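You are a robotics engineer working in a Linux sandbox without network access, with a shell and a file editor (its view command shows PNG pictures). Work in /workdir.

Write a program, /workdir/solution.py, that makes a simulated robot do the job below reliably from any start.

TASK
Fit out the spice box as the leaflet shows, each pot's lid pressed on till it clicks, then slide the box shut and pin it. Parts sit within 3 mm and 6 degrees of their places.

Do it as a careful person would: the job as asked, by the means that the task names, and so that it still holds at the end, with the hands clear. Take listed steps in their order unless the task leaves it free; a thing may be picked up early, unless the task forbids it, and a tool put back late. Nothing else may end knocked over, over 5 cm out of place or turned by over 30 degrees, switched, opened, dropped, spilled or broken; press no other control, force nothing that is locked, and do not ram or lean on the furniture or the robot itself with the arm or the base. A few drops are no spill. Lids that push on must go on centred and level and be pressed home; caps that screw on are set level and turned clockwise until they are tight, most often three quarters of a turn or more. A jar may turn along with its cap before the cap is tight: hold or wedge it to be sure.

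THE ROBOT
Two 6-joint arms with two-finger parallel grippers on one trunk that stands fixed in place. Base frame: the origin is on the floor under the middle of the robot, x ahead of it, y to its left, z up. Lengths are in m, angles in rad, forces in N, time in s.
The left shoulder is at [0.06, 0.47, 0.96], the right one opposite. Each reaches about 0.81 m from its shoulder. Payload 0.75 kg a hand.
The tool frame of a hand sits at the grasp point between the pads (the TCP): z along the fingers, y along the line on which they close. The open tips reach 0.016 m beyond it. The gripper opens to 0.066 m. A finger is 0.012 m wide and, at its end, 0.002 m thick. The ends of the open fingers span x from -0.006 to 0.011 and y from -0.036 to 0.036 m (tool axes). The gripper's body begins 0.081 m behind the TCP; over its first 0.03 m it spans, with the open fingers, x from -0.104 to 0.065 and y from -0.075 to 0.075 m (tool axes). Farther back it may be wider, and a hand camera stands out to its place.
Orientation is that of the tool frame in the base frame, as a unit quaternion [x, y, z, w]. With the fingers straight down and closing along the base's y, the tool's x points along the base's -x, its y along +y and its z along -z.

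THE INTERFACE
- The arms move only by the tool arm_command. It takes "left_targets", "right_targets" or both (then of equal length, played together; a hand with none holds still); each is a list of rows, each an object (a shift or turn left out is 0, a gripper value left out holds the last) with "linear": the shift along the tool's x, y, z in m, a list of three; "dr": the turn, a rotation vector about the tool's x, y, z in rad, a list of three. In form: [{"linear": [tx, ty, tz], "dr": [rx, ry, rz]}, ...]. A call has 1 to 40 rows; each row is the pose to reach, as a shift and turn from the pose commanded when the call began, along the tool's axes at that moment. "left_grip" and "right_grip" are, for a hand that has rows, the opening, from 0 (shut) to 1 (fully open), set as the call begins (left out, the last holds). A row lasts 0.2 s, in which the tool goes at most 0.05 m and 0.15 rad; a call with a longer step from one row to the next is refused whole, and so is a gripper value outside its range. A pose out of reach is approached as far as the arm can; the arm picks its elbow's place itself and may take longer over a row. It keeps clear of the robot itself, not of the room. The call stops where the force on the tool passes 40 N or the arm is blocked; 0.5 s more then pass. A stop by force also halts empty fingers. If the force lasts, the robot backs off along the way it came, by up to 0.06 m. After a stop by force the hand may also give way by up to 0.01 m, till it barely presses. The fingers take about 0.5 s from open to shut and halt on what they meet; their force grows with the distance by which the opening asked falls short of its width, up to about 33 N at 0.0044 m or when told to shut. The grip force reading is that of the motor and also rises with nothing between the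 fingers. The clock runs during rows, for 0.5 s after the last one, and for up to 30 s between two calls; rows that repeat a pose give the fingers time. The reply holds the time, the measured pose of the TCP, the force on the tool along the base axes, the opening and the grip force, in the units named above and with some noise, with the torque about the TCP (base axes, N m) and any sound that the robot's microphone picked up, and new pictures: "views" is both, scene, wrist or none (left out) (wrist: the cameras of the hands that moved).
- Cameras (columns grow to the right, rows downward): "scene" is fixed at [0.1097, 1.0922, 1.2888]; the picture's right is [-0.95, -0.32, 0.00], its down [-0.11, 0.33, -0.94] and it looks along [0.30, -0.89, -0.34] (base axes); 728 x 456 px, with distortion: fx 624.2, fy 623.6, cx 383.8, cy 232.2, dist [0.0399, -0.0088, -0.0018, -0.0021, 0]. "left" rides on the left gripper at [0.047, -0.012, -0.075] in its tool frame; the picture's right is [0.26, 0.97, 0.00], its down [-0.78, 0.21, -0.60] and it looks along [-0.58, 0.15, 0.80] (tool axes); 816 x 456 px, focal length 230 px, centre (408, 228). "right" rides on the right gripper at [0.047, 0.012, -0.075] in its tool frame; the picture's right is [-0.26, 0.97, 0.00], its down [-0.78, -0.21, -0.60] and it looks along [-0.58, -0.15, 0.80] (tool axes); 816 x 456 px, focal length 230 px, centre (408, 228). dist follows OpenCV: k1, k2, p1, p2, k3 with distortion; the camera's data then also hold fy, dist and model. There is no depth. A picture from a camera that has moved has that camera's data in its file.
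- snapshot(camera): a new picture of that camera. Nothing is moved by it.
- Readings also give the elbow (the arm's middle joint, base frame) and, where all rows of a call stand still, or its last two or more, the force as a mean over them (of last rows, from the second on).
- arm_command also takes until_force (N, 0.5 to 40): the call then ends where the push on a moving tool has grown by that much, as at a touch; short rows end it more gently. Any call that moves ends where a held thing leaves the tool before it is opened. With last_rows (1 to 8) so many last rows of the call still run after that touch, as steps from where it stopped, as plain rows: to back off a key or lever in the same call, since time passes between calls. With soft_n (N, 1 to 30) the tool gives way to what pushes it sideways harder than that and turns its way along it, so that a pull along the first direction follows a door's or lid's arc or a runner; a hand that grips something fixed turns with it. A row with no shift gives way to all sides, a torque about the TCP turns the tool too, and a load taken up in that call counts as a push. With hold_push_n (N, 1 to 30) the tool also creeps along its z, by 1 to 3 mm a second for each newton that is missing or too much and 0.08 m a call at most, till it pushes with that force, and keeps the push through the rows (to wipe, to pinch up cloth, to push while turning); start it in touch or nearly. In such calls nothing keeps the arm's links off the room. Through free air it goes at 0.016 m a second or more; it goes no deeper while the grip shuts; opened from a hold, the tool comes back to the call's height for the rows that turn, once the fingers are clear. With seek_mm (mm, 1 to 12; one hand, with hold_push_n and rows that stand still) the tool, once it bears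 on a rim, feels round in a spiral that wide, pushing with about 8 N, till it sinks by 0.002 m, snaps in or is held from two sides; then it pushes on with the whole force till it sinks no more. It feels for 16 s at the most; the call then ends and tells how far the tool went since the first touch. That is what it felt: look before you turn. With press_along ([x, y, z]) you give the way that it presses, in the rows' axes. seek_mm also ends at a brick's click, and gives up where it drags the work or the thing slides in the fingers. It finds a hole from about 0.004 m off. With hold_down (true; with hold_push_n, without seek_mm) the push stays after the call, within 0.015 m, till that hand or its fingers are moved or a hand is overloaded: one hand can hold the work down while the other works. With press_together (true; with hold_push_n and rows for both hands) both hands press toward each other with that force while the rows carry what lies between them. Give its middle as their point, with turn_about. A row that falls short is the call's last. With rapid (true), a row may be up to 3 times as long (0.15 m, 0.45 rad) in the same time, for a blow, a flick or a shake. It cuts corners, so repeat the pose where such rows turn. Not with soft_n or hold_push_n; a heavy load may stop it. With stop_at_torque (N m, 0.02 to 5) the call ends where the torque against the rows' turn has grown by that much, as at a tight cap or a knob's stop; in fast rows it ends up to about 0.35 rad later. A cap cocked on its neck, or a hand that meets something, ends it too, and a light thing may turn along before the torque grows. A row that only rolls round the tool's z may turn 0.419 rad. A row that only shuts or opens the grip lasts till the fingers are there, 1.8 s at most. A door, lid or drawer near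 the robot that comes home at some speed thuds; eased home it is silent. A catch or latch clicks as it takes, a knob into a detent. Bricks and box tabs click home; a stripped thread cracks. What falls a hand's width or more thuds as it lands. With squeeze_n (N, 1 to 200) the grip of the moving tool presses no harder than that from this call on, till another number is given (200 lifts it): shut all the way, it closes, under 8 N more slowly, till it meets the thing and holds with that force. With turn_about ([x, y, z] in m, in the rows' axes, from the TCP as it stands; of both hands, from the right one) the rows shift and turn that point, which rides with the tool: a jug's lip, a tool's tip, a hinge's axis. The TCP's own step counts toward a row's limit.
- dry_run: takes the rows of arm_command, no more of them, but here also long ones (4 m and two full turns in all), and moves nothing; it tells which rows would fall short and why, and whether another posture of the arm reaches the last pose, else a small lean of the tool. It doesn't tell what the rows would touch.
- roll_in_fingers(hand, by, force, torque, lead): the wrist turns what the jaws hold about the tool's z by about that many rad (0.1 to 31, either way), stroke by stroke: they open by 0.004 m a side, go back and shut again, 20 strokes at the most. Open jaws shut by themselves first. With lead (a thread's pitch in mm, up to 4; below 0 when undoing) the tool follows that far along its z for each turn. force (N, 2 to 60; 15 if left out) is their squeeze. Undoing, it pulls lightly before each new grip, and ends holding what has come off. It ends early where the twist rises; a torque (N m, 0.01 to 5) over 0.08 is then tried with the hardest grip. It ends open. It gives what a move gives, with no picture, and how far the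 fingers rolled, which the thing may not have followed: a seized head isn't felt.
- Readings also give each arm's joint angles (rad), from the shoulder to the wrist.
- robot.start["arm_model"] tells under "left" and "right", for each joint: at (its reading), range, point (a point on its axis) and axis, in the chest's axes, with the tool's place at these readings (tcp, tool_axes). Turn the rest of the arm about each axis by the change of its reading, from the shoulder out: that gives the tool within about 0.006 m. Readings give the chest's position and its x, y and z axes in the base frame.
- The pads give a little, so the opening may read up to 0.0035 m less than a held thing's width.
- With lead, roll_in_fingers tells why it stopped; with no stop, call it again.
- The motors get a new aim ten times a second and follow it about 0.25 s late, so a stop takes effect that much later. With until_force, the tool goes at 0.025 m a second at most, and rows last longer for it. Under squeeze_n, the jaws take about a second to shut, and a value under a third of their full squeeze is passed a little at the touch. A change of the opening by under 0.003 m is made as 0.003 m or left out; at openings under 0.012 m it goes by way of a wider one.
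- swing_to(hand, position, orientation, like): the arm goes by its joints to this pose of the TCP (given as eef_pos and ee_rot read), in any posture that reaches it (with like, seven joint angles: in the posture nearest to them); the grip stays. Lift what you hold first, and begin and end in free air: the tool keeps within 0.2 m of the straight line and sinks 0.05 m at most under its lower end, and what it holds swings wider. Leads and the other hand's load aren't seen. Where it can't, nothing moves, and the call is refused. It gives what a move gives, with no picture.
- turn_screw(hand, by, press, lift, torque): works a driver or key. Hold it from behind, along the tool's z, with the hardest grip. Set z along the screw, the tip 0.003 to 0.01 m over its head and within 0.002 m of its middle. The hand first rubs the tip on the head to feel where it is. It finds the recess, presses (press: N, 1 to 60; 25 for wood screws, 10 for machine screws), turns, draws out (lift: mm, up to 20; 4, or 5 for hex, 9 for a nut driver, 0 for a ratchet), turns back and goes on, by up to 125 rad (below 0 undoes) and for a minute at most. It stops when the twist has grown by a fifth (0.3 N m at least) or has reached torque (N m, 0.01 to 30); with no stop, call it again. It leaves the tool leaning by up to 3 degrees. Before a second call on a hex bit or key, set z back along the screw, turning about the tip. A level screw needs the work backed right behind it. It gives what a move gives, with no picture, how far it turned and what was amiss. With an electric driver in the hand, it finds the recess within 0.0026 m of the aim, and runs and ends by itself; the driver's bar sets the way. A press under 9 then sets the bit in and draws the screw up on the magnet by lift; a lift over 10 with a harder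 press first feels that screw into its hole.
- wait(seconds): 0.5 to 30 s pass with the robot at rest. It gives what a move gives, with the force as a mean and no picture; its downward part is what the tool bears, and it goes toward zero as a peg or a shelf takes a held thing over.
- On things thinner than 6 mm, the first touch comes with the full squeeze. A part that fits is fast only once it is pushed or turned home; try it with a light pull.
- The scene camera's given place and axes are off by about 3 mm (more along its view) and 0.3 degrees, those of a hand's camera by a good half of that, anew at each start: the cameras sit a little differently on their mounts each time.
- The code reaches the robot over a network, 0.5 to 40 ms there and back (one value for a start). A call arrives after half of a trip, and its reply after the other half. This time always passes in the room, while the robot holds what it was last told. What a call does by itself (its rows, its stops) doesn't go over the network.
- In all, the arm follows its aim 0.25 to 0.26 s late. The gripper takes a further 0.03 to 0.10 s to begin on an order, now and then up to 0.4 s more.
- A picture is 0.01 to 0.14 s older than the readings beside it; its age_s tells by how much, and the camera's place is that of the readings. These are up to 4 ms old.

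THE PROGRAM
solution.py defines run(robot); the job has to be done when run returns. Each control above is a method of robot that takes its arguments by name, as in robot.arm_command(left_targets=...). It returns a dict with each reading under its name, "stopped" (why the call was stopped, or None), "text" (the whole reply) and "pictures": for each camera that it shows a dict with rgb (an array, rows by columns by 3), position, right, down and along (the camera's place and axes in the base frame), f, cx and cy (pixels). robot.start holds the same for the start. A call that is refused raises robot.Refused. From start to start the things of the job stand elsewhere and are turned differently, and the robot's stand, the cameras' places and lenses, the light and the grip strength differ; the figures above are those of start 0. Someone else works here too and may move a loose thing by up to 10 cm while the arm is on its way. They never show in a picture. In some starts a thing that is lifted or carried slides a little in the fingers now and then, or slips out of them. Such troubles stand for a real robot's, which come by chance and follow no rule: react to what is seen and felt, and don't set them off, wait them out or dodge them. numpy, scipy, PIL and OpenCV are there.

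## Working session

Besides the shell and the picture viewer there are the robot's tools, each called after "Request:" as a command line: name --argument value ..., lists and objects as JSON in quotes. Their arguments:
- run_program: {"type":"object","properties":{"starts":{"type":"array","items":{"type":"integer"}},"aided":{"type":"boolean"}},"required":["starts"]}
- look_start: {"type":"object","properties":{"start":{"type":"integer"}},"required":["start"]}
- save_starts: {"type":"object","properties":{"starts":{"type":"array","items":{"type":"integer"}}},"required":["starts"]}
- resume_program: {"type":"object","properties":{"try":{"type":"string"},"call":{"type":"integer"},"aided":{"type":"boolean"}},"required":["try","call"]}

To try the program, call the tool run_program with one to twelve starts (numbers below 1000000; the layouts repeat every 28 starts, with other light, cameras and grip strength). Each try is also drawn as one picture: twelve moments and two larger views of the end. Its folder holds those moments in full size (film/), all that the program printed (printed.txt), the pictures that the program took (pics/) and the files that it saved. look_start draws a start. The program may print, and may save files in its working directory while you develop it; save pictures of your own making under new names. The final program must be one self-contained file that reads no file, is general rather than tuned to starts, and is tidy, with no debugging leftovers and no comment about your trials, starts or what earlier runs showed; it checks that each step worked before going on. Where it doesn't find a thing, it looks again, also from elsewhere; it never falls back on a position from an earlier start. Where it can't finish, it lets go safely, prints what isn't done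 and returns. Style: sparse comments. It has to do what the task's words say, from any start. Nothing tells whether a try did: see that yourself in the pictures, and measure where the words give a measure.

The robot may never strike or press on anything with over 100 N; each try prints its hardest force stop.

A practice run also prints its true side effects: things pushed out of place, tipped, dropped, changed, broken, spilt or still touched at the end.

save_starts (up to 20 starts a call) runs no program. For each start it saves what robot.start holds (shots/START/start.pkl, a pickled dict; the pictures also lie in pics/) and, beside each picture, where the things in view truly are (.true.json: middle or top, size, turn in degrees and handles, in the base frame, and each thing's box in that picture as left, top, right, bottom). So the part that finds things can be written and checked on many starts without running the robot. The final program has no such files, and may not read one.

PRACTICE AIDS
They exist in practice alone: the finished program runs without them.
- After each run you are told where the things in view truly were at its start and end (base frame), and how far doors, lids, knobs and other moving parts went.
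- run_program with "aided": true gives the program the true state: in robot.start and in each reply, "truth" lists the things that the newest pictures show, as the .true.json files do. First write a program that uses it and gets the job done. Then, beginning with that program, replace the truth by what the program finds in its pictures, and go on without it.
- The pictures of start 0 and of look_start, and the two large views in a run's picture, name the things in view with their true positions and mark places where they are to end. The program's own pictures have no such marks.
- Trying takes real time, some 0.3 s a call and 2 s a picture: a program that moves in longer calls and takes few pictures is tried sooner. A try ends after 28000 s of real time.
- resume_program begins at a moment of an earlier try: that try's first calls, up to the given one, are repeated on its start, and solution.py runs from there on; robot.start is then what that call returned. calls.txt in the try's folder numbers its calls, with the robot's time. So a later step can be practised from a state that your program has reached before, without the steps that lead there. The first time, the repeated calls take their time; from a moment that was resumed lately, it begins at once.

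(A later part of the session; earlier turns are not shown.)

```bash
cd /workdir; cat src/50_hands.py src/55_room.py
```

```text
# ---------------------------------------------------------------- looking, taking and putting

PAD = np.array([3, 0, 13]) * MM
HOVER = 0.04
LOOKOUTS = [(0.35, 0.1, 0), (0.42, 0.1, 0.25), (0.52, 0.15, 0.4), (0.55, 0.42, 0.4), (0.43, 0.42, 0.25), (0.33, 0.33, 0)]

# For things whose pose in the fingers is hard to see: how freely they may shift in depth, and tilt (rad) if firm and if slid.
PLAYS = {"divider": (0.2, 0.003, 0.003), "pin": (1.0, 0.008, 0.008), "pot lid": (1.0, 0.015, 0.025)}

Way = namedtuple("Way", "cost arm grip turn")


def above(T, height):
    return T + np.outer(np.r_[UP, 0], (0, 0, 0, height))


def within(A, B, shift, turn):
    d = twist(inv(A) @ B)
    return np.linalg.norm(d[:3]) < shift and np.linalg.norm(d[3:]) < turn


def between_pads(T, deeper=True):
    """The part of a small motion in the tool frame that the shut jaws allow."""
    return frame(PAD) @ nudge(twist(frame(-PAD) @ T @ frame(PAD)) * (1, 0, deeper, 0, 1, 0)) @ frame(-PAD)


class Grip:
    """A hand pose in a thing's frame; `turns` are the thing's poses that come to the same hold.

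    Lengths in mm: the width held, the openings to come and to go with, and the room that the hand needs.
    """

    def __init__(self, point, yaw, lean, width, opening, release, cost=0.0, rest=np.eye(4), tight=2.5, turns=TURNS[:1]):
        R = pointing(yaw, lean)
        self.tool, self.turns = inv(rest) @ frame(np.array(point) * MM - R @ PAD, R), turns
        self.width, self.opening, self.release, self.tight = np.array([width, opening, release, tight]) * MM
        self.cost = cost + abs(lean)


class Hands:
    def __init__(self, robot):
        self.robot = robot
        self.left, self.right = self.arms = [Arm(robot, "left"), Arm(robot, "right")]
        self.world = World(self.arms, make_things())
        self.things = {thing.name: thing for thing in self.world.things}
        self.askew, self.seen = False, []

    def side(self, arm):
        return 1 if arm is self.left else -1

    def family(self, thing):
        return [t for t in self.world.things if thing and (t is thing or t.holder is thing)]

    def travel(self, arm, goal, gap=None):
        """Take the hand to a pose, only as high over the things as it must go."""
        start, load = arm.pose, self.family(arm.held)
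        P = hand_points(round(max(arm.gap, gap or 0), 3))
        if arm.held:
            P = np.vstack([P, arm.held.points(arm.held.local)])
        floor = TABLE + 0.035 * any(not t.known for t in self.world.things)
        middle = (start[:3, 3] + goal[:3, 3]) / 2
        back = 0.3 * (arm.shoulder - middle) * (1, 1, 0) + middle
        ahead = pointing(np.arctan2(*(back - arm.shoulder)[1::-1]))
        for z in np.arange(min(start[2, 3], goal[2, 3], 1.0), 1.01, 0.015):
            ends = [above(T, max(z - T[2, 3], 0)) for T in (start, goal)]
            for via in ([], *([frame((*back[:2], z), R)] for R in (start[:3, :3], goal[:3, :3], ahead))):
                poses = [start, ends[0], *via, ends[1], goal]
                legs = [arm.route(A, B) if np.abs(A - B).max() > 1e-6 else [] for A, B in zip(poses, poses[1:])]
                if all(leg is not None for leg in legs):
                    sweep = (apply(arm.fk(q), P) for leg in legs[1:-1] for q in leg)
                    if all(min(Q[:, 2].min() - floor, self.world.clearance(Q, load, 0.5)) > 0.011 for Q in sweep):
                        return arm.follow([q for leg in legs for q in leg], gap)
        raise Trouble(f"no free way for the {arm.name} arm")

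    def park(self, arm):
        rest = frame((0.24, 0.52 * self.side(arm), 0.98), pointing(0))
        if np.linalg.norm(arm.error(rest)[:3]) > 0.05:
            self.travel(arm, rest)

    def use(self, arm):
        self.park(self.right if arm is self.left else self.left)

    def look(self, arm, seek=(), gap=None):
        view = arm.look(gap)
        if arm.held:
            self.feel(view)
        view.seen = self.seen = self.world.observe(view, seek)
        return view

    def feel(self, view):
        """Measure how the held thing sits in the fingers."""
        arm, thing = view.arm, view.arm.held
        lever = np.eye(6)
        lever[:3, 3:] = np.cross(apply(inv(arm.taken), PAD), np.eye(3)).T
        lever = lever @ np.kron(np.eye(2), arm.taken[:3, :3].T)
        (deep, tilt, droop), leans = PLAYS.get(thing.kind, (1.0, 0.03, 0.15)), [0]
        if thing.kind == "pin" and arm.fresh:  # it may have lain with its tip on the table, or been knocked
            tilt, droop, leans = 0.03, 0.03, 0.065 * np.arange(-2, 3)
        guesses = [inv(arm.mount) @ frame(PAD, rot((0, lean, 0))) @ frame(-PAD) @ arm.taken for lean in leans]
        plays = spread(1.2 * MM, 0.5 * MM, 1.2 * MM * deep, 0.012, tilt, 0.012), spread(4 * MM, 0.8 * MM, 4 * MM * deep, 0.012, droop, 0.012)
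        others = self.world.occluders(view, thing)
        firm, slid = (view.scan(thing.in_hand, guesses, lever @ play @ lever.T, others) for play in plays)
        for match in (firm, slid):
            match.quality *= np.abs(rotvec(arm.mount @ match.X @ inv(arm.taken))[::2]).max() < 0.06
        match = slid if slid.quality > firm.quality + 0.06 else firm
        self.note(f"feel {thing.name} q {firm.quality:.2f} {slid.quality:.2f} seen {match.seen:.2f} gap {arm.gap * 1000:.1f}", twist(frame(-PAD) @ arm.mount @ match.X @ arm.hold.tool @ frame(PAD)) * 1000)
        shown = match.seen > (0.5 if thing.kind == "pin" else 0.1)
        self.askew = shown and match.quality < 0.55
        if shown and not self.askew:
            thing.local, arm.fresh = arm.mount @ match.X, False
            arm.taken = between_pads(thing.local @ inv(arm.taken), match is slid) @ arm.taken

    def survey(self):
        """Calibrate the cameras and find the things."""
        world, views = self.world, []
        wanted = [thing for thing in world.things if "divider" not in thing.name]
        for arm in (self.right, self.left):
            self.use(arm)
            for k, (x, y, lean) in enumerate(LOOKOUTS):
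                self.travel(arm, frame((x, y * self.side(arm), 0.97), pointing(0, lean)))
                if k == 0:
                    calibrate_camera(arm, [(arm.look(gap).rgb, arm.gap) for gap in (MAX_GAP, 0.045, 0.03)])
                for gap in sorted((0.005, MAX_GAP), key=lambda gap: abs(gap - arm.gap)):
                    views.append(self.look(arm, [t for t in wanted if not t.known], gap))
                    views[-1].cache.clear()
        for arm in self.arms:
            world.doubt(arm, 0.002, 0.012)
        for thing in wanted:
            world.loosen(thing, 0.003, 0.02)
            if thing.known and thing.name in ("box", "rack"):
                world.orient(views, thing)
        for view in views:
            world.observe(view, [t for t in wanted if not t.known])
            view.cache.clear()
        world.find_furniture(views[::2])

    def inspect(self, point, seek, earlier=()):
        """Look at a point, from another side than the earlier views did."""
        holding = [arm for arm in self.arms if arm.held]
        point, height = np.r_[point[:2], TABLE + 0.02], 0.12 + 0.05 * bool(holding) + RNG.uniform(0, 0.03)
        sides = [unit(view.camera[:3, 3] - point) for view in earlier]
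        options = []
        for arm in holding or self.arms:
            for R in (pointing(k * np.pi / 6, lean) for k in range(12) for lean in (0, 0.25, 0.5)):
                for ahead in (0.09, 0.0)[:1 + bool(earlier)]:
                    T = frame(point - R @ (-ahead, 0, height), R)
                    apart = min((np.linalg.norm(unit((T @ arm.mount)[:3, 3] - point) - side) for side in sides), default=0)
                    options.append((arm.strain(T) + np.hypot(*R[:2, 2]) + RNG.uniform(0, 0.8) - 4 * min(apart, 0.5), arm, T))
        for cost, arm, T in sorted(options, key=lambda option: option[0]):
            if cost < np.inf and self.world.clearance(apply(T, hand_points(MAX_GAP)), self.family(arm.held)) > 0.02:
                self.use(arm)
                self.travel(arm, T, None if holding else MAX_GAP)
                return self.look(arm, seek)
        raise Trouble("no hand can look at that place")

    def find(self, thing):
        """Look for a thing, first round the place where it was, then all over the table."""
        def look_at(point, earlier=()):
            return self.inspect(point, [thing] + [t for t in self.world.things if not t.known and t is not thing], earlier)

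        last, views = thing.pose if thing.known else thing.last, []
        for k in range(0 if last is None else 4):
            views.append(look_at(apply(last, thing.shape.middle) + RNG.normal(0, 0.01 * k, 3), views))
            if thing in self.seen:
                return
        thing.lose()
        if views and self.world.trace(views, thing):
            return
        for point in spots((0.42,), np.linspace(-0.48, 0.36, 5), 0) + spots((0.64,), np.linspace(0.36, -0.48, 5), 0):
            if thing in look_at(point).seen:
                return
        raise Trouble(f"the {thing.name} is nowhere to be seen")

    def best_pose(self, grip, poses, costs, gap, ignore, limit=np.inf):
        """Of some poses of a thing, the cheapest at which the hand has room with this grip: its cost and number."""
        best = None
        for k in np.argsort(costs)[:60]:
            if costs[k] >= limit:
                break
            Q = apply(poses[k] @ grip.tool, hand_points(gap))
            if Q[:, 2].min() < TABLE + 1 * MM:
                continue
            room = self.world.clearance(np.vstack([Q + h * UP for h in (0, 0.02, 0.05)]), ignore)
            if room > grip.tight and costs[k] + 100 * max(0.01 - room, 0) < limit:
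                limit, best = costs[k] + 100 * max(0.01 - room, 0), k
        return limit, best

    def ways(self, thing, grips, arms, ignore=(), spare=1.5):
        """The ways to take a thing where it lies, from the cheapest to those that cost `spare` more."""
        options = [(arm.strain(thing.pose @ grip.turns @ grip.tool) + grip.cost, arm, grip) for arm in arms for grip in grips]
        ways, limit = [], np.inf
        for costs, arm, grip in sorted(options, key=lambda option: option[0].min()):
            cost, k = self.best_pose(grip, thing.pose @ grip.turns, costs, grip.opening, [*self.family(thing), *ignore], limit)
            if k is not None:
                ways.append(Way(cost, arm, grip, grip.turns[k]))
                limit = min(limit, cost + spare)
        return sorted(ways, key=lambda way: way.cost)

    def plan(self, thing, ways, goals, costs=0.0):
        """The cheapest of the ways to get a thing to one of the goals: the way, and the goal's number."""
        limit, best = np.inf, (None, None)
        for way in ways:
            total = way.cost + costs + way.arm.strain(goals @ way.grip.tool)
            limit, k = self.best_pose(way.grip, goals, total, way.grip.release, self.family(thing), limit)
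            best = best if k is None else (way, k)
        return best

    def take(self, thing, way):
        """Pick a thing up; False if it is not where it was thought to be."""
        arm, grip, planned = way.arm, way.grip, thing.pose
        self.use(arm)
        self.travel(arm, above(planned @ way.turn @ grip.tool, HOVER), grip.opening)
        for height in (0.018, 0.0):
            seen = thing in self.look(arm, [thing]).seen
            self.note("take", thing.name, seen, twist(inv(planned) @ thing.pose) * 1000 if thing.known else None)
            if not (thing.known and (seen or height == 0) and within(planned, thing.pose, 0.007, 0.12)):
                arm.rise(0.02)
                if not seen:
                    self.find(thing)
                return False
            T = above(thing.pose @ way.turn @ grip.tool, height)
            arm.move(T, step=0.007)
            if arm.error(T)[2] < -0.006:
                raise Trouble(f"the fingers came down on something at the {thing.name}")
            arm.trim(T, height=(1 if height == 0 else 3) * MM)
        self.note("err", arm.error(T) * 1000)
        arm.taken = between_pads(inv(arm.pose) @ thing.pose @ way.turn @ grip.tool) @ inv(grip.tool)
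        arm.grip(0, 5)
        self.note("gap", round(arm.gap * 1000, 1), arm.error(T) * 1000)
        if not max(0.3 * grip.width, grip.width - 4.5 * MM) < arm.gap < grip.width + 2.5 * MM:
            arm.grip(grip.opening)
            raise Trouble(f"the fingers did not close on the {thing.name} as they should")
        if thing.home is None or thing.place is not None and not thing.perched:
            thing.home = thing.settled(thing.pose)
        thing.put_in(arm, arm.taken)
        arm.held, arm.hold, arm.fresh = thing, grip, True
        return True

    def hand_for(self, arm, T, height=0.0):
        """The hand's pose that holds the thing this high above the pose T."""
        return above(T, height) @ inv(arm.held.local)

    def steer(self, arm, T, lead=(0, 0, 0), **tolerances):
        """Move the held thing to a nearby pose; its point `lead` matters most. False if it comes down on something."""
        goal = self.hand_for(arm, T)
        arm.move(goal, step=0.007)
        if arm.error(goal)[2] < -0.005:
            return False
        arm.trim(goal, point=apply(arm.held.local, lead), **tolerances)
        return True

    def lift(self, arm):
        arm.rise(0.022)
        self.look(arm)

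    def let_go(self, arm, holder=None):
        thing, T = arm.held, arm.held.pose
        arm.held, thing.trust = None, 2
        if holder:
            thing.put_in(holder, inv(holder.pose) @ T)
        else:
            self.world.lay(thing, T, 0.002, 0.04)
        arm.grip(arm.hold.release, 5)
        arm.rise(HOVER)

    def put_down(self, arm, T):
        self.travel(arm, self.hand_for(arm, T, 0.025))
        for attempt in range(5):
            self.look(arm)
            aim = shifted(T, attempt * 0.6 * MM * heading(2.4 * attempt))
            self.steer(arm, above(aim, 0.014), side=(0.5 if arm.held.kind == "divider" else 1.5) * MM, height=3 * MM)
            goal = self.hand_for(arm, aim, -0.001)
            arm.move(goal, step=0.005)
            if arm.error(goal)[2] > -0.007:
                break
            self.note("put_down stuck", arm.error(goal) * 1000)
        self.let_go(arm)

    def best_goal(self, arm, goals):
        """The number of the goal to which the held thing is best carried, if any."""
        return self.plan(arm.held, [Way(0, arm, arm.hold, None)], goals)[1]

    def put_back(self, arm):
        arm.rise(HOVER)
        self.look(arm)
        goals = arm.held.home @ arm.hold.turns
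        self.put_down(arm, goals[self.best_goal(arm, goals) or 0])

    def note(self, *words):
        pass
# ---------------------------------------------------------------- making room

LEANS = (0, 0.15, 0.3, 0.45, 0.6, 0.75, 0.9, 1.0)
FLIPS = (0, np.pi)


def pin_grip(flip, lean, roll=0.0, aside=0.0, skew=None):
    """A grip on the lying pin's head, rolled about it or off centre (mm); or on its shaft, which the jaws then turn by `skew`."""
    if skew is None:
        turn = frame((0, aside * MM, 0), rot((0, 0, roll)))
        return Grip((15.5, 0, 8.3), flip, lean, 14, 28, 22, 2 * abs(roll) + abs(aside) / 5, PIN_LYING, -2 if aside else 2, turn[None])
    pivot = inv(PIN_LYING) @ frame((-6 * MM, 0, 0))
    turn = pivot @ upright(0, 0, 0, skew) @ inv(pivot)
    return Grip((-6, 0, 6.5), flip, lean, 5.8, 18 + 24 * abs(skew), 14, 1 + abs(skew), PIN_LYING, 2, turn[None])


def far_grips(z):
    """Grips short of the middle of a pot or its lid, for when that is out of reach."""
    return [Grip((-x, 0, z), 0, lean, 2 * np.sqrt(625 - max(x - 5, 0) ** 2), 66, 62, x / 6, turns=TURNS)
            for x in (4, 8, 12, 15, 18) for lean in (0.75, 0.83, 0.91, 1.0)]


# Grips to carry each kind of thing with.
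CARRY = {
    "box": [Grip(point, yaw + flip, lean, 9, 30, 22) for flip in FLIPS for lean in LEANS[:5]
            for point, yaw in [((x, y, 50), 0) for x in (-22, 17) for y in (-66.5, 66.5)] + [((-69, y, 50), np.pi / 2) for y in (-20, 20)]],
    "sliding lid": [Grip((64, 0, 10 + 4 * lean), side * np.pi / 2, lean, 14, 30, 24) for side in (-1, 1) for lean in LEANS[:6]],
    "pot": [Grip((0, 0, 17), 0, lean, 50, 66, 62, turns=TURNS) for lean in LEANS] + far_grips(24),
    "pot lid": [Grip((0, 0, 13 + 3 * np.cos(lean) + 5 * np.sin(lean)), 0, lean, 14, 30, 20, tight=1.5, turns=TURNS) for lean in LEANS]
               + far_grips(9.5),
    "pin": [pin_grip(flip, lean, *way) for lean in LEANS for flip in FLIPS
            for way in [(roll, aside) for roll in (0, -0.1, 0.1, -0.22, 0.22) for aside in (0, -6.5, 6.5)]
            + [(0, 0, skew) for skew in (-0.7, -0.35, 0, 0.35, 0.7)]]}


class Mover(Hands):
    """Rearranges the loose things on the table."""

    def loose(self):
        return [t for t in self.world.things if t.kind in CARRY and t.place is not None]

    def zone(self, thing, height):
        """Points of a thing, and those of the hand that will come for it, up to a height above the table."""
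        P = [thing.points()]
        if thing.kind in CARRY and thing.kind != "box":
            for way in self.ways(thing, CARRY[thing.kind], self.arms, self.loose(), 0)[:1]:
                P.append(apply(thing.pose @ way.turn @ way.grip.tool, hand_points(way.grip.opening)))
        P = np.vstack(P)
        return P[(P[:, 2] < TABLE + height) | (np.arange(len(P)) < len(thing.shape.points))]

    def relocate(self, thing, merit, extra=np.zeros((0, 3)), reserved=None, gain=0.3):
        """Carry a thing to the spot that `merit` finds cheapest, or first something that lies there; False if nothing is gained.

        extra are points in the thing's frame that need room as well; reserved are points on the table to keep away from.
        """
        world, rest = self.world, thing.rest
        xs, ys = np.arange(world.corner[0] + 0.03, 0.68, 0.018), np.arange(world.corner[1] + 0.03, 0.42, 0.018)
        bases = (np.array([upright(x, y, TABLE) for x in xs for y in ys])[:, None] @ TURNS[:24 if thing.turns else 1]).reshape(-1, 4, 4)
        inside = world.on_table(placed(bases, footprint(thing.points(rest), 0.02)))
        bases = np.vstack([[thing.pose @ inv(rest)], bases[inside > 0.012]])
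        costs = merit(bases @ rest) + np.r_[0, (5 if thing.turns else 15) * np.maximum(0.06 - inside[inside > 0.012], 0)]
        keep = np.union1d(0, np.argsort(costs + np.linalg.norm(bases[:, :3, 3] - bases[0, :3, 3], axis=1))[:6000])
        bases, costs = bases[keep], costs[keep]

        own = footprint(np.vstack([thing.points(rest), apply(rest, extra)]))
        P, height = placed(bases, own), thing.points(rest)[:, 2].max() + 0.01
        others = [t for t in world.things if t.place is not None and t is not thing]
        fixed = [apply(world.stand, spots((-0.01, STAND_SIZE[0]), (-STAND_HALF, STAND_HALF), 0))] + [reserved] * (reserved is not None)
        gaps = np.array([distance_from(outline, P) for outline in [self.zone(t, height) for t in others] + fixed])
        crowding = np.where(gaps > 0.008, 25 * np.maximum(0.03 - gaps, 0), np.inf)
        movable = [t for t in others if t.kind in CARRY and t.kind != "box" and reserved is None]
        present = np.inf if thing.perched else costs[0] + crowding[:, 0].sum()
        if np.isfinite(present) and present < (costs + np.minimum(crowding, 2.0).sum(0)).min() + gain:
            return False

        ways = self.ways(thing, CARRY[thing.kind], self.arms, spare=2.5)
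        if not ways:
            return self.unblock(thing)
        goals = bases[:, None] @ TURNS[:1 if thing.turns else 24:2] @ rest
        costs = costs + np.linalg.norm(bases[:, :3, 3] - bases[0, :3, 3], axis=1)
        carry = np.min([way.cost + way.arm.strain(goals @ way.grip.tool).min(1) for way in ways[:24]], 0)
        while True:
            price = np.array([2.0 if t in movable else np.inf for t in others] + [np.inf] * len(fixed))[:, None]
            total = costs + np.minimum(crowding, price).sum(0)
            total[(total > present - gain) | (np.arange(len(total)) == 0)] = np.inf
            best = (total + carry).argmin()
            offenders = [t for t, cost in zip(others, crowding[:, best]) if cost > 2.0]
            if not offenders or np.isinf(total[best]):
                break
            if self.stow(offenders[0], P[best]):
                return True
            movable.remove(offenders[0])
        total[np.isinf(crowding).any(0)] = np.inf
        some = np.argsort(total + carry)[:300]
        goals = goals[some].reshape(-1, 4, 4)
        way, k = self.plan(thing, ways, goals, np.repeat(total[some], len(goals) // len(some)))
        self.note("relocate", thing.name, "present %.2f" % present, way and (way.arm.name, round(way.cost, 2), round(way.grip.cost, 2), twist(goals[k] @ inv(rest))[[0, 1, 5]] * 1000, "total %.2f" % total[some][k * len(some) // len(goals)]))
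        if way and self.take(thing, way):
            self.lift(way.arm)
            self.put_down(way.arm, goals[k])
        return way is not None

    def ease(self, poses, grips, arms):
        """How hard it is to take a thing at these poses; beyond reach it grows with the distance."""
        cost = np.min([arm.strain(poses[:, None] @ grip.turns[::3] @ grip.tool).min(1) + grip.cost for arm in arms for grip in grips], 0)
        far = np.min([np.linalg.norm(poses[:, :2, 3] - arm.shoulder[:2], axis=1) for arm in arms], 0)
        return np.where(np.isfinite(cost), 2 * cost, 20 * far)

    def stow(self, thing, reserved):
        """Move a thing out of the way."""
        grips = [grip for grip in CARRY[thing.kind] if grip.cost < 0.5]
        arms = [self.right] if thing.turns else self.arms
        return self.relocate(thing, lambda poses: self.ease(poses, grips, arms) / 2, reserved=reserved)

    def unblock(self, thing):
        """Move a neighbour that keeps the hand from a thing."""
        others = [t for t in self.loose() if t is not thing and t not in self.waiting]
        for way in self.ways(thing, CARRY[thing.kind], self.arms, others, 0)[:1]:
            Q = apply(thing.pose @ way.turn @ way.grip.tool, hand_points(way.grip.opening))
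            for other in sorted(others, key=lambda t: t.shape.distance(apply(inv(t.pose), Q)))[:2]:
                self.waiting.append(thing)
                try:
                    if self.stow(other, np.vstack([thing.points(), Q[Q[:, 2] < other.points()[:, 2].max() + 0.01]])):
                        return True
                finally:
                    self.waiting.pop()
        return False
```

```bash
cd /workdir; cat src/60_job.py
```

```text
# ---------------------------------------------------------------- the job

FLOOR, GROOVE, RIM, LID_ON_POT = 0.0063, 0.057, 0.0687, 0.026
SHUT = upright(0.0025, 0, GROOVE)
PINNED = upright(0.0665, 0, 0.044)
OUTSIDE = shifted(SHUT, (0.15, 0, 0.0025))
NOSE = (-0.071, 0, 0)
SKEW = 0.35
WALL_TOPS = np.array([T @ turn for T in (upright(0, -0.0665, RIM), upright(0, 0.0665, RIM), upright(-0.069, 0, RIM, np.pi / 2))
                      for turn in TURNS[::12]])

# Grips to fit each kind of thing with.
FIT = {
    "divider": [Grip((-x * np.cos(flip), 0, 29), flip, lean, 4, 20, 12, x * 0.02) for x in (16, 24) for flip in FLIPS for lean in LEANS[:4]],
    "pot": [Grip((0, y, 28.5), 0, lean, 4, 16, 8, tight=-1, turns=TURNS) for y in (-23, 23) for lean in LEANS[:2]],
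    "pot lid": CARRY["pot lid"][:2],
    "sliding lid": [Grip((64, 0, 10 + 4 * lean), side * np.pi / 2, lean, 14, 30, 24, 2.0 * (side > 0)) for side in (-1, 1) for lean in LEANS[:2]],
    "pin": [pin_grip(0, -0.6, roll) for roll in (0, -0.1, 0.1)]}


def cell(colour, z, out=0.032):
    x, y = COLOUR_CELLS[colour]
    return upright(-0.0025 + out * x, out * y, z)


class Job(Mover):
    def __init__(self, robot):
        super().__init__(robot)
        self.box, self.waiting, self.shoves = self.things["box"], [], 0

    def get_ready(self):
        world, rack = self.world, self.things["rack"]
        self.survey()
        for thing in (rack, self.box):
            self.find(thing)
        rack.shape = rack_shape(False)
        for name, x in (("lower divider", -0.02), ("upper divider", 0.02)):
            world.lay(self.things[name], rack.pose @ upright(x, 0, 0, np.pi / 2), 0.002, 0.01)
            self.things[name].trust = 3

    def station(self, poses):
        """How hard it is for the right hand to work on the box at these poses."""
        arm = self.right
        far = np.linalg.norm(poses[:, :2, 3] - arm.shoulder[:2], axis=1)
        cost, near = 20 * far, far < 0.55
        ends = poses[near, None] @ [SHUT, OUTSIDE]
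        slide = np.min([arm.strain(ends @ grip.tool).max(1) + grip.cost for grip in FIT["sliding lid"]], 0)
        pin = arm.strain(poses[near, None] @ PINNED @ TURNS[::2] @ FIT["pin"][0].tool).min(1)
        overhang = self.world.on_table(ends[:, 1:, :3, 3]) < 0.03
        cost[near] = np.minimum(cost[near], 15 * np.maximum(far[near] - 0.46, 0) + slide + 0.5 * pin + overhang)
        return cost + 4 * np.maximum(-0.3 - poses[:, 1, 3], 0)

    def stow(self, thing, reserved):
        return self.relocate(thing, self.station, reserved=reserved) if thing is self.box else super().stow(thing, reserved)

    def find_lost(self):
        for thing in self.world.things:
            if not thing.known:
                self.find(thing)

    def arrange(self, wanted):
        """Know where everything is, put down what has fallen, and have the box where the right hand can work on it."""
        self.find_lost()
        for thing in self.loose():
            if thing.perched and thing is not wanted:
                self.stow(thing, None)
        loaded = len(self.family(self.box)) > 1 or wanted.perched
        for _ in range(8):
            if loaded and self.station(self.box.pose[None])[0] < 4 or not self.relocate(self.box, self.station, gain=0.7):
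                return

    def fetch(self, thing, seats):
        """Get a thing into the right hand with a grip that suits one of the seats in the box."""
        arm, grips = self.right, FIT[thing.kind]
        if arm.held:
            if not self.box.known:
                self.find(self.box)
            if self.best_seat(seats) is not None:
                return
            self.put_back(arm)
        for _ in range(10):
            self.arrange(thing)
            way, _ = self.plan(thing, self.ways(thing, grips, [arm]), self.box.pose @ seats)
            self.note("fetch", thing.name, way and (round(way.cost, 2), round(way.grip.cost, 2)))
            if thing in self.loose() and (way is None or way.cost > 2) and self.bring(thing):
                continue
            if way is None:
                self.find(thing)
                break
            if self.take(thing, way):
                return self.lift(arm)
        raise Trouble(f"the {thing.name} could not be taken")

    def bring(self, thing):
        grips = FIT[thing.kind]
        hand = apply(grips[0].tool, hand_points(grips[0].opening))
        low = hand[apply(thing.rest, hand)[:, 2] < 0.075] if thing.turns else hand[:0]
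        return self.relocate(thing, lambda poses: self.ease(poses, grips, [self.right]), low, gain=0.5)

    def best_seat(self, seats):
        k = self.best_goal(self.right, self.box.pose @ seats)
        return None if k is None else seats[k]

    def hover(self, seats, height, seek=()):
        """Carry the held thing to above the best of the seats, with the box in sight; returns that seat."""
        arm, box = self.right, self.box
        for _ in range(4):
            planned, seat = box.pose, self.best_seat(seats)
            if seat is None:
                break
            self.travel(arm, self.hand_for(arm, planned @ seat, height))
            if box not in self.look(arm, [box, *seek]).seen:
                self.find(box)
            elif within(planned, box.pose, 0.008, 0.1):
                return seat
        raise Trouble(f"the {arm.held.name} could not be brought over the box")

    def watch(self, seat, lead=(0, 0, 0)):
        """Look while the held thing may be touching the box; returns how far its point `lead` is from its place in the seat."""
        self.world.loosen(self.box, 0.6 * MM, 0.005)
        self.look(self.right, [self.box])
        self.note("rel", self.offset(seat, lead) * 1000, self.box in self.seen, twist(self.box.pose)[[0, 1, 5]] * 1000)
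        return self.offset(seat, lead)

    def offset(self, seat, lead=(0, 0, 0)):
        return twist(inv(self.box.pose @ seat @ frame(lead)) @ self.right.held.pose @ frame(lead))

    def insert(self, seats, heights, play, guided=0, asides=(0, 0, 1.5, -1.5), skewed=0):
        """Lower the held thing into the box in stages (mm), looking between them; returns the seat.

        It is lined up to within `play` until it is in touch with its guides; below `guided` it may stay stuck.
        Each new try aims a little aside. In the first `skewed` stages it is turned, to pass between the walls with room to spare.
        """
        arm, box = self.right, self.box
        for aside in asides:
            seat = self.hover(seats, heights[0] * MM)
            line = shifted(seat, aside * play * MM * unit((box.pose[:3, :3].T @ arm.pose[:3, 0]) * (1, 1, 0)))
            turned = max((line @ upright(0, 0, 0, yaw) for yaw in (-SKEW, SKEW)), key=lambda T: arm.room(self.hand_for(arm, box.pose @ T, 0.05)))
            stages = [above(turned if k <= skewed and skewed else line, height * MM) for k, height in enumerate(heights)]
            for k, stage in enumerate(stages[1:]):
                for _ in range(3):
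                    sank = self.steer(arm, box.pose @ stage, side=0.7 * play * MM, height=2.5 * MM)
                    off = self.watch(above(stage, seat[2, 3] - stage[2, 3])) / MM
                    if not sank or off[2] < guided or np.abs(off[:2]).max() < play and np.abs(off[3:5]).max() < 25:
                        break
                if not sank and off[2] > guided or off[2] < guided and np.abs(off[:2]).max() > 4.5 or abs(off[5]) > 60:
                    self.note("stuck")
                    break
                if not sank or stage is stages[-1]:
                    return seat
            for stage in stages[k::-1]:
                self.steer(arm, box.pose @ stage, side=1.5 * MM, height=3 * MM)
            arm.fresh = True
        raise Trouble(f"the {arm.held.name} does not go in")

    def press(self, seat, forces, until_heard=False):
        """Push the held thing down on to its seat, harder and harder; returns how high it stays."""
        arm, heard = self.right, self.right.heard
        goal = self.hand_for(arm, self.box.pose @ seat)
        for force in forces:
            arm.push(goal, -force * UP)
            self.note("push", force, arm.error(goal) * 1000)
            if until_heard and arm.heard > heard:
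                break
        arm.push(goal, 0 * UP)
        return self.watch(seat)[2]

    def leave(self, seat):
        """Let go of the held thing in the box, where it settles at the height of its seat."""
        thing = self.right.held
        self.let_go(self.right, self.box)
        thing.local = frame((*thing.local[:2, 3], seat[2, 3]), seat[:3, :3])

    def confirm(self, thing, seat, play):
        """Check that a part sits in its seat, from several sides if need be; a part that is not in the box at all is lost."""
        wanted, views, found = [self.box, thing], [], None
        for k in range(4):
            if k:
                thing.put_in(self.box, seat)
            views.append(self.inspect(thing.pose[:3, 3], wanted, views) if k else self.look(self.right, wanted))
            self.note("confirm", thing.name, thing in views[-1].seen, (thing.local[:3, 3] - seat[:3, 3]) * 1000)
            if thing in self.seen:
                found = thing.local
                if np.linalg.norm((found - seat)[:2, 3]) < play:
                    return
        if found is None:
            thing.lose()
        else:
            thing.local = found
        raise Trouble(f"the {thing.name} is not in its place")

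    def level(self, seats):
        """Stand the held divider on a wall of the box, which levels it in the fingers and shows how deep it hangs."""
        arm, box, divider = self.right, self.box, self.right.held
        arm.rise(max(TABLE + RIM + 0.04 - divider.pose[2, 3], 0))
        seat = self.best_seat(seats)
        parallel = WALL_TOPS if seat is None else WALL_TOPS[WALL_TOPS[:, :3, 0] @ seat[:3, 0] > 0.9]
        wall = self.hover(WALL_TOPS if self.best_seat(parallel) is None else parallel, 0.035)
        self.steer(arm, above(box.pose @ wall, 0.008), side=1.0 * MM, height=3 * MM)
        self.watch(wall)
        arm.grip(0, squeeze=6)
        arm.push(self.hand_for(arm, box.pose @ wall), -4 * UP)
        arm.grip(0)
        self.watch(wall)
        hand = inv(box.pose @ wall) @ arm.pose
        slip = apply(hand, PAD) - apply(inv(divider.local), PAD)
        if abs(slip[2]) > 8 * MM:
            raise Trouble(f"the {divider.name} missed the wall")
        self.note("level", slip * 1000, twist(frame(-PAD) @ inv(hand) @ frame(slip * (1, 1, 0)) @ inv(divider.local) @ frame(PAD)) * 1000)
        divider.local = arm.taken = between_pads(inv(hand) @ frame(slip * (1, 1, 0)) @ inv(arm.taken)) @ arm.taken
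        arm.rise(0.018)

    def tamp(self, divider, seat):
        """Push a divider that hangs in its guides home with the fingertips."""
        arm = self.right
        tips = [seat @ Grip((0, 0, 41), yaw, 0, 0, 0, 0).tool for yaw in (np.pi / 2, -np.pi / 2)]
        tips = min(tips, key=lambda T: arm.strain(self.box.pose @ T))
        self.travel(arm, above(self.box.pose @ tips, 0.055), 0.02)
        self.look(arm, [self.box])
        goal = self.box.pose @ tips
        arm.move(goal, step=0.005)
        arm.push(goal, -10 * UP)
        high = -arm.error(goal)[2]
        self.note("tamp", high * 1000)
        arm.rise(HOVER)
        if high > 4 * MM:
            raise Trouble(f"the {divider.name} does not go down")

    def fit_divider(self, name, yaw, between):
        """`between` is the height above its seat (mm) at which it is between the walls but still over their ribs."""
        divider, seats = self.things[name], upright(-0.0025, 0, FLOOR, yaw) @ TURNS[::12]
        if divider.holder is self.box:
            self.tamp(divider, seats[0])
        else:
            again = self.right.held is divider
            self.fetch(divider, seats)
            if again:
                self.level(seats)
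            seat = self.insert(seats, (80, 70, between + 1, between, *range(between - 9, 15, -12), 10), 1.0, between + 2, [0], 2)
            if self.offset(seat)[2] > 15 * MM or self.press(seat, (2, 5, 8)) > 3 * MM or self.askew:
                raise Trouble(f"the {name} does not go down")
            self.leave(seat)
        self.confirm(divider, seats[0], 3 * MM)

    def set_pot(self, colour):
        pot, seats = self.things[f"{colour} pot"], cell(colour, FLOOR, 0.0335) @ TURNS
        if pot.holder is not self.box:
            self.fetch(pot, seats)
            seat = self.insert(seats, (80, 45, 10), 2.0)
            self.right.move(self.hand_for(self.right, self.box.pose @ seat, -0.001), step=0.005)
            self.leave(seat)
        self.confirm(pot, seats[0], 8 * MM)

    def press_lid(self, colour):
        arm, box, pot, lid = self.right, self.box, self.things[f"{colour} pot"], self.things[f"{colour} pot lid"]
        seats = cell(colour, FLOOR + LID_ON_POT) @ TURNS
        if lid.joined:
            lid.put_in(box, seats[0])
            self.find(lid)
            lid.joined = np.linalg.norm((box.pose @ seats[0] - lid.pose)[:3, 3]) < 0.012
        if lid.joined:
            ways = self.ways(lid, FIT[lid.kind], [arm], [pot])
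            if not (ways and self.take(lid, ways[0])):
                raise Trouble(f"the {lid.name} could not be taken again")
        else:
            self.fetch(lid, seats)
            self.hover(upright(*pot.local[:2, 3], FLOOR + LID_ON_POT) @ TURNS, 0.058, [pot])
            heard = arm.heard
            self.press(self.insert(upright(*pot.local[:2, 3], FLOOR + LID_ON_POT) @ TURNS, (55, 30, 10, 3), 1.2), (8, 14, 20, 26, 30), True)
            if arm.heard == heard:
                raise Trouble(f"the {lid.name} did not click")
            lid.joined = True
        seat = min(seats, key=lambda seat: abs(self.offset(seat)[5]))
        for _ in range(3):
            if np.hypot(*self.offset(seat)[:2]) > 0.9 * MM:
                self.steer(arm, box.pose @ above(seat, self.offset(seat)[2]), side=0.5 * MM)
                self.watch(seat)
        self.leave(seat)
        pot.local = upright(*lid.local[:2, 3], FLOOR)
        self.confirm(lid, seat, 2.5 * MM)

    def advance(self, x, z=0.0):
        """Move the held sliding lid along the grooves until it is x mm short of shut; False if the box goes along instead."""
        goal = shifted(SHUT, (x * MM, 0, z * MM))
        for _ in range(3):
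            self.steer(self.right, self.box.pose @ goal, NOSE, side=1.0 * MM, height=1.0 * MM, turn=0.5 * DEG)
            off = self.watch(goal, NOSE) / MM
            if x < 140 or abs(off[1]) < 1.2 and abs(off[2]) + 0.065 * abs(off[3]) < 1.5:
                break
        return self.box in self.seen and abs(off[0]) < 3.5

    def thread(self):
        """Get the held sliding lid's nose into the grooves."""
        self.box.shape = filled_box_shape([self.things[f"{colour} pot lid"].local[:2, 3] / MM for colour in COLOUR_CELLS])
        for z in (2.5, 1.5, 3.5, 0.5, 4.5):
            self.hover(OUTSIDE[None], 0.0)
            if all(self.advance(x, z - sink) for x, sink in ((147, 0), (143, 0), (135, 1), (120, 2))):
                return
            for _ in range(4):
                if self.advance(150, z) or self.box not in self.seen:
                    break
        raise Trouble("the sliding lid does not go into its grooves")

    def shove(self, cover):
        """Push the sliding lid home with a finger behind its bar: held fast, it would bind in the grooves."""
        arm, box = self.right, self.box
        way, _ = self.plan(cover, self.ways(cover, FIT[cover.kind], [arm], self.family(box)), box.pose @ SHUT[None])
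        if way is None:
            raise Trouble("the sliding lid is out of reach")
        tool = above(way.grip.tool, 3 * MM)
        self.travel(arm, above(cover.pose @ tool, 0.02), MAX_GAP)
        self.look(arm, [box])
        arm.move(cover.pose @ tool)
        for short, step in ((0.006, 0.008), (-0.007, 0.003)):
            goal = box.pose @ shifted(SHUT, (short + 0.007 - MAX_GAP / 2, 0, 0)) @ tool
            arm.move(goal, step=step)
            self.note("shove", arm.error(goal) * 1000)
        arm.move(arm.pose @ frame(0.012 * tool[0, :3]))
        arm.rise(HOVER)
        cover.put_in(box, SHUT)
        self.world.loosen(box, 2 * MM, 0.01)

    def slide_shut(self):
        cover, box = self.things["sliding lid"], self.box
        box.shape = box_shape()
        self.find_lost()
        off = twist(inv(box.pose @ SHUT) @ cover.pose)
        cover.joined = off[0] < 0.13 and np.abs(off[1:] / (0.005, 0.01, 0.1, 0.15, 0.1)).max() < 1
        if cover.joined:
            cover.put_in(box, inv(box.pose) @ cover.pose)
        else:
            self.fetch(cover, OUTSIDE[None])
            self.thread()
            cover.joined = True
            for x in (105, 90, 75, 60):
                if not self.advance(x):
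                    break
            self.leave(SHUT)
            box.shape = box_shape()
        self.shoves += 1
        if self.shoves > 5:
            raise Trouble("the sliding lid is jammed")
        self.shove(cover)
        self.confirm(cover, SHUT, 2.2 * MM)
        cover.local, box.shape = SHUT, shut_box_shape()

    def pin_it(self):
        arm, pin = self.right, self.things["pin"]
        if pin.holder is not self.box:
            self.fetch(pin, PINNED @ TURNS)
            seat = self.insert(PINNED @ TURNS, (50, 37, 34, 23, 12, 2), 1.1, 22)
            if self.press(seat, (2, 5)) > 4 * MM and self.press(seat, (10, 15)) > 4 * MM:
                self.put_back(arm)
                self.slide_shut()
                raise Trouble("the pin does not go down")
            self.leave(seat)
        pin.local = PINNED
        self.confirm(pin, PINNED, 4 * MM)

    def recover(self):
        """Get the hands clear after a mishap, and empty but for a divider, which is safest where it is."""
        for arm in self.arms:
            if arm.held and arm.held.joined:
                self.let_go(arm, self.box)
            if arm.emptied:
                arm.held.lose()
                arm.held = None
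            if arm.held and arm.held.kind != "divider":
                self.put_back(arm)
            elif arm.pose[2, 3] < TABLE + 0.13:
                arm.rise(HOVER)

    def persist(self, step, *arguments):
        """Try a step until it works; returns the last trouble if it does not."""
        for _ in range(8):
            try:
                self.recover()
                return step(*arguments)
            except (Trouble, ValueError, cv2.error) as trouble:
                last = trouble
                self.note("TROUBLE", trouble)
        return last

    def withdraw(self):
        for arm in self.arms:
            if arm.held:
                self.put_back(arm)
            self.park(arm)

    def steps(self):
        steps = [("find the parts", self.get_ready),
                 ("fit the lower divider", self.fit_divider, "lower divider", 0, 45),
                 ("fit the upper divider", self.fit_divider, "upper divider", np.pi / 2, 52)]
        steps += [(f"set in the {colour} pot", self.set_pot, colour) for colour in COLOUR_CELLS]
        steps += [(f"press on the {colour} lid", self.press_lid, colour) for colour in COLOUR_CELLS]
        return steps + [("slide the box shut", self.slide_shut), ("pin it", self.pin_it)]


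def run(robot):
    job = Job(robot)
    steps = job.steps()
    for k, (_, *step) in enumerate(steps):
        trouble = job.persist(*step)
        if trouble:
            print(f"Gave up: {trouble}. Not done: {', '.join(name for name, *_ in steps[k:])}.")
            break
    job.persist(job.withdraw)
```

```bash
cd /workdir; cat tools/build.py tools/dev.py tools/sub.py tools/dv.py drop.py whole.py tools/smoke.py; cat tools/brief.sh; ls runs | tail -30
```

```text
import sys,glob,base64,pickle
s=''.join(open(f).read().rstrip('\n')+'\n\n\n' for f in sorted(glob.glob('/workdir/src/*.py'))).rstrip('\n')+'\n'
for f in sys.argv[1:]:
    if f.endswith('.pkl'):
        f=glob.glob(f)[0]; b=open(f,'rb').read(); s+='\nRESUME=%r\n'%base64.b64encode(b); print('resume',f.split('/')[-2],'call',pickle.loads(b)['n'])
    else: s+='\n\n'+open(f).read()
open('/workdir/solution.py','w').write(s); compile(s,'solution.py','exec'); print(len(s.split('\n')),'lines')
import pickle, traceback, time
np.set_printoptions(suppress=True,linewidth=170,precision=1)
class Tap:
    def __init__(s,robot): s.r=robot; s.start=robot.start; s.Refused=robot.Refused; s.log=[]; s.tag=''; s.n=0
    def __getattr__(s,k):
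        def f(**kw):
            rep=getattr(s.r,k)(**kw); s.n+=1; s.log.append((s.tag,{a:b for a,b in rep.items() if a!='pictures'},{'call':k}))
            odd=[l for l in rep['text'].split('\n') if not l.startswith(('clock','left','right','chest')) and l.strip()]
            if odd or rep['stopped']: NOTE('   >>',rep['stopped'],odd)
            return rep
        return f
    def dump(s): pickle.dump((s.start,s.log,VIEWS),open('log.pkl','wb'))
VIEWS=[]; TAP=[]
def NOTE(*w):
    with open('notes.txt','a') as f: print('[%d v%d]'%(TAP[0].n,len(VIEWS)-1),*w,file=f)
Hands.note=World.note=lambda s,*w:NOTE(*w)
_look=Hands.look
def look(s,arm,*a,**k):
    VIEWS.append(None); v=_look(s,arm,*a,**k); b=inv(v.camera)
    VIEWS[-1]=dict(png=cv2.imencode('.png',v.rgb)[1],hand=arm.name,q=v.q,offset=arm.offset,mount=arm.mount,gap=arm.gap,tone=arm.table_tone,X={t.name:b@t.pose for t in s.world.things if t.known},held=arm.held and arm.held.name,seen=[t.name for t in v.seen],n=TAP[0].n,truth=arm.reply.get('truth'))
    return v
Hands.look=look
def tapped(fn):
    def run(robot):
        r=Tap(robot); TAP[:]=[r]; t0=time.time()
        try: fn(r)
        except Exception: NOTE(traceback.format_exc()); print(traceback.format_exc()[-400:])
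        finally: NOTE('real %.0f s'%(time.time()-t0)); r.dump()
    return run

RESUME=None
def CHECK(H,name):
    ref=lambda o:('@',o.name) if isinstance(o,(Thing,Arm)) else ('G',dict(o.__dict__)) if isinstance(o,Grip) else None if isinstance(o,tuple) else o
    pack=lambda o,skip:{k:ref(v) for k,v in o.__dict__.items() if k not in skip}
    S=dict(start={k:v for k,v in H.robot.start.items() if k in('arm_model','chest position') or k.startswith(('left','right'))},n=TAP[0].n,
      things={t.name:pack(t,('shape','rest','least','turns','sides','in_hand','in_box')) for t in H.world.things},arms={a.name:pack(a,('robot',))|{'reply':{k:v for k,v in a.reply.items() if k not in('pictures','arm_model')}} for a in H.arms},
      world=pack(H.world,('arms','things')),job=pack(H,('robot','left','right','arms','world','things','seen')))
    pickle.dump(S,open('ck_%s.pkl'%name,'wb')); NOTE('CHECK',name)
def BEGIN(robot,cls):
    if RESUME is None: return cls(robot)
    import base64
    S=pickle.loads(base64.b64decode(RESUME)); robot.start=S['start']; robot.n=S['n']; H=cls(robot); N={**H.things,'left':H.left,'right':H.right}
    def val(v):
        if isinstance(v,tuple) and len(v)==2 and isinstance(v[0],str):
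            if v[0]=='@': return N[v[1]]
            if v[0]=='G': g=Grip.__new__(Grip); g.__dict__.update(v[1]); return g
        return v
    for o,d in [(N[k],d) for k,d in {**S['things'],**S['arms']}.items()]+[(H.world,S['world']),(H,S['job'])]:
        for k,v in d.items(): setattr(o,k,val(v))
    if len(H.world.cov)==54:
        old=H.world.cov; idx=list(range(12))+[12+6*k+j for k in range(14) for j in (0,1,5)]; H.world.cov=np.zeros((96,96)); H.world.cov[np.ix_(idx,idx)]=old
        for k,t in enumerate(H.world.things):
            t.index=slice(12+6*k,18+6*k); t.last=None
            if t.place is not None: t.place=upright(*t.place[:2],TABLE,t.place[2])@t.rest
    if H.things['sliding lid'].holder is H.box and H.at==12: H.box.shape=shut_box_shape(); H.things['sliding lid'].joined=True
    if H.at: H.things['rack'].shape=rack_shape(False)
    return H
def sub(f,a,b):
    import glob
    f=glob.glob('/workdir/src/%s*'%f)[0]; s=open(f).read(); assert s.count(a)==1,(f,a,s.count(a)); open(f,'w').write(s.replace(a,b))
def cut(f,a,b,new):
    import glob
    f=glob.glob('/workdir/src/%s*'%f)[0]; s=open(f).read(); assert s.count(a)==1,(f,a,s.count(a)); i=s.index(a); j=s.index(b,i+1) if b else len(s); open(f,'w').write(s[:i]+new+s[j:])
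exec(open('/workdir/tools/lib.py').read())
def devviews(run):
    st,L,VS=rlog(run); th={t.name:t for t in make_things()}; out=[]
    for d in VS:
        if d is None: out.append(None); continue
        a=Arm(Fake(st),d['hand']); a.q,a.offset,a.mount,a.gap,a.table_tone=d['q'],d['offset'],d['mount'],d['gap'],d['tone']
        v=View(a,cv2.imdecode(d['png'],1)); v.d=d; out.append(v)
    return st,L,out,th
def ribs(gap=2.4,t=2,z1=39,z2=45,mouth=4.5,deep=5,cx=-2.5):
    L=[]
    for k in range(4):
        R=rot((0,0,k*np.pi/2))
        for s in (-1,1):
            x=62-deep
            P=[(x,s*gap,6.3),(x,s*gap,z1),(x,s*mouth,z2),(x,s*(mouth+t),z2-.8),(x,s*(gap+t),z1),(x,s*(gap+t),6.3)]
            l=outline(*P)+[((x,s*mouth,z2),(62,s*mouth,z2)),((x,s*(mouth+t),z2-.8),(62,s*(mouth+t),z2-.8))]
            L+=[np.array(e)@R.T+(cx,0,0) for e in l]
    return Shape(L,step=1.2)
import zlib
DROPS={}; CARRY_ON=[0]
def _carrying(fn):
    def g(s,*a,**k):
        CARRY_ON[0]+=1
        try: return fn(s,*a,**k)
        finally: CARRY_ON[0]-=1
    return g
Hands.travel=_carrying(Hands.travel); Hands.lift=_carrying(Hands.lift)
_send=Arm.send
def send(s,aims,gap=None,**o):
    t=s.held
    if t and t.name in DROPS and CARRY_ON[0] and len(aims)>1:
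        k=DROPS[t.name]; DROPS[t.name]-=len(aims)
        if k<len(aims):
            del DROPS[t.name]; _send(s,aims[:max(k,1)],gap,**o); s.held=None
            _send(s,[s.sent]*2,min(s.gap+0.012,MAX_GAP)); _send(s,[s.sent]*4,0); s.held=t
            NOTE('DROPPED',t.name,twist(t.pose)*1000,'box',twist(inv(JOB[0].box.pose)@t.pose)[:3]*1000 if JOB[0].box.known and t.name!='box' else '','gap',s.gap)
            raise Trouble('simulated slip of the '+t.name)
    return _send(s,aims,gap,**o)
Arm.send=send
JOB=[]
@tapped
def run(robot):
    rng=np.random.default_rng(zlib.crc32(repr(robot.start['left_eef_pos']).encode()))
    job=BEGIN(robot,Job); JOB.append(job); steps=job.steps(); first=getattr(job,'at',0); c=list(COLOUR_CELLS)
    for name in PICK(rng,c): DROPS[name]=int(rng.integers(3,32))
    NOTE('plan',DROPS)
    for k,(name,*step) in list(enumerate(steps))[first:]:
        job.at=k; NOTE('=====',name); CHECK(job,'%02d'%k)
        trouble=job.persist(*step)
        if trouble:
            print('GAVE UP',name,trouble); break
    job.persist(job.withdraw)
    print('troubles:',[l.split('TROUBLE')[1].strip() for l in open('notes.txt') if 'TROUBLE' in l])
def PICK(rng,c): return [[rng.choice(['lower divider','upper divider'])],[rng.choice(c)+' pot'],[rng.choice(c)+' pot lid','sliding lid','pin'],[rng.choice(c)+' pot lid','sliding lid','pin']][rng.integers(4)]
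@tapped
def run(robot):
    job=BEGIN(robot,Job); steps=job.steps(); first=getattr(job,'at',0)
    for k,(name,*step) in list(enumerate(steps))[first:]:
        job.at=k; NOTE('=====',name); CHECK(job,'%02d'%k)
        trouble=job.persist(*step)
        if trouble:
            print('GAVE UP',name,trouble); break
    job.persist(job.withdraw)
    print('troubles:',[l.split('TROUBLE')[1].strip() for l in open('notes.txt') if 'TROUBLE' in l])
"""replay the survey's pictures of a recorded run through the present World"""
exec(open('/workdir/tools/dv.py').read())
for run in sys.argv[1:]:
    st,L,V,th=devviews(run); A={h:Arm(Fake(st),h) for h in('left','right')}; w=World(list(A.values()),make_things()); t0=time.time()
    wanted=[t for t in w.things if 'divider' not in t.name]; views=[]
    for v in V[:24]:
        a=A[v.d['hand']]; a.q,a.mount,a.gap=v.d['q'],v.d['mount'],v.d['gap']; u=View(a,v.rgb); w.observe(u,[t for t in wanted if not t.known]); u.cache.clear(); views.append(u)
    old={n:V[23].camera@X for n,X in V[23].d['X'].items()}
    print(run,'%.0f s'%(time.time()-t0),[(t.name,np.round(np.abs(t.pose-old[t.name])[:3,3].max()*1000,1).item()) if t.known and t.name in old else (t.name,t.known,t.name in old) for t in wanted])
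    w.note=print; [w.orient(views,t) for t in w.things[:2]]; w.find_furniture(views[::2]); print(w.corner,twist(w.stand)*1000)
# brief.sh RUN FROM TO
awk "/===== $2/,/===== $3/" /workdir/runs/$1/notes.txt | grep -v CHECK | sed -E 's/ +/ /g; s/\[ /[/g; s/ (True|False) \[[^]]*\]$/ \1/' | cut -c1-150
023_start147
024_start133
024_start135
024_start137
024_start139
024_start140
024_start141
025_start140
025_start141
025_start142
025_start143
025_start144
025_start145
025_start146
025_start147
025_start148
025_start149
025_start150
025_start151
026_start140
027_start0
027_start1
027_start10
027_start2
027_start3
027_start4
027_start5
027_start6
027_start7
027_start9
```

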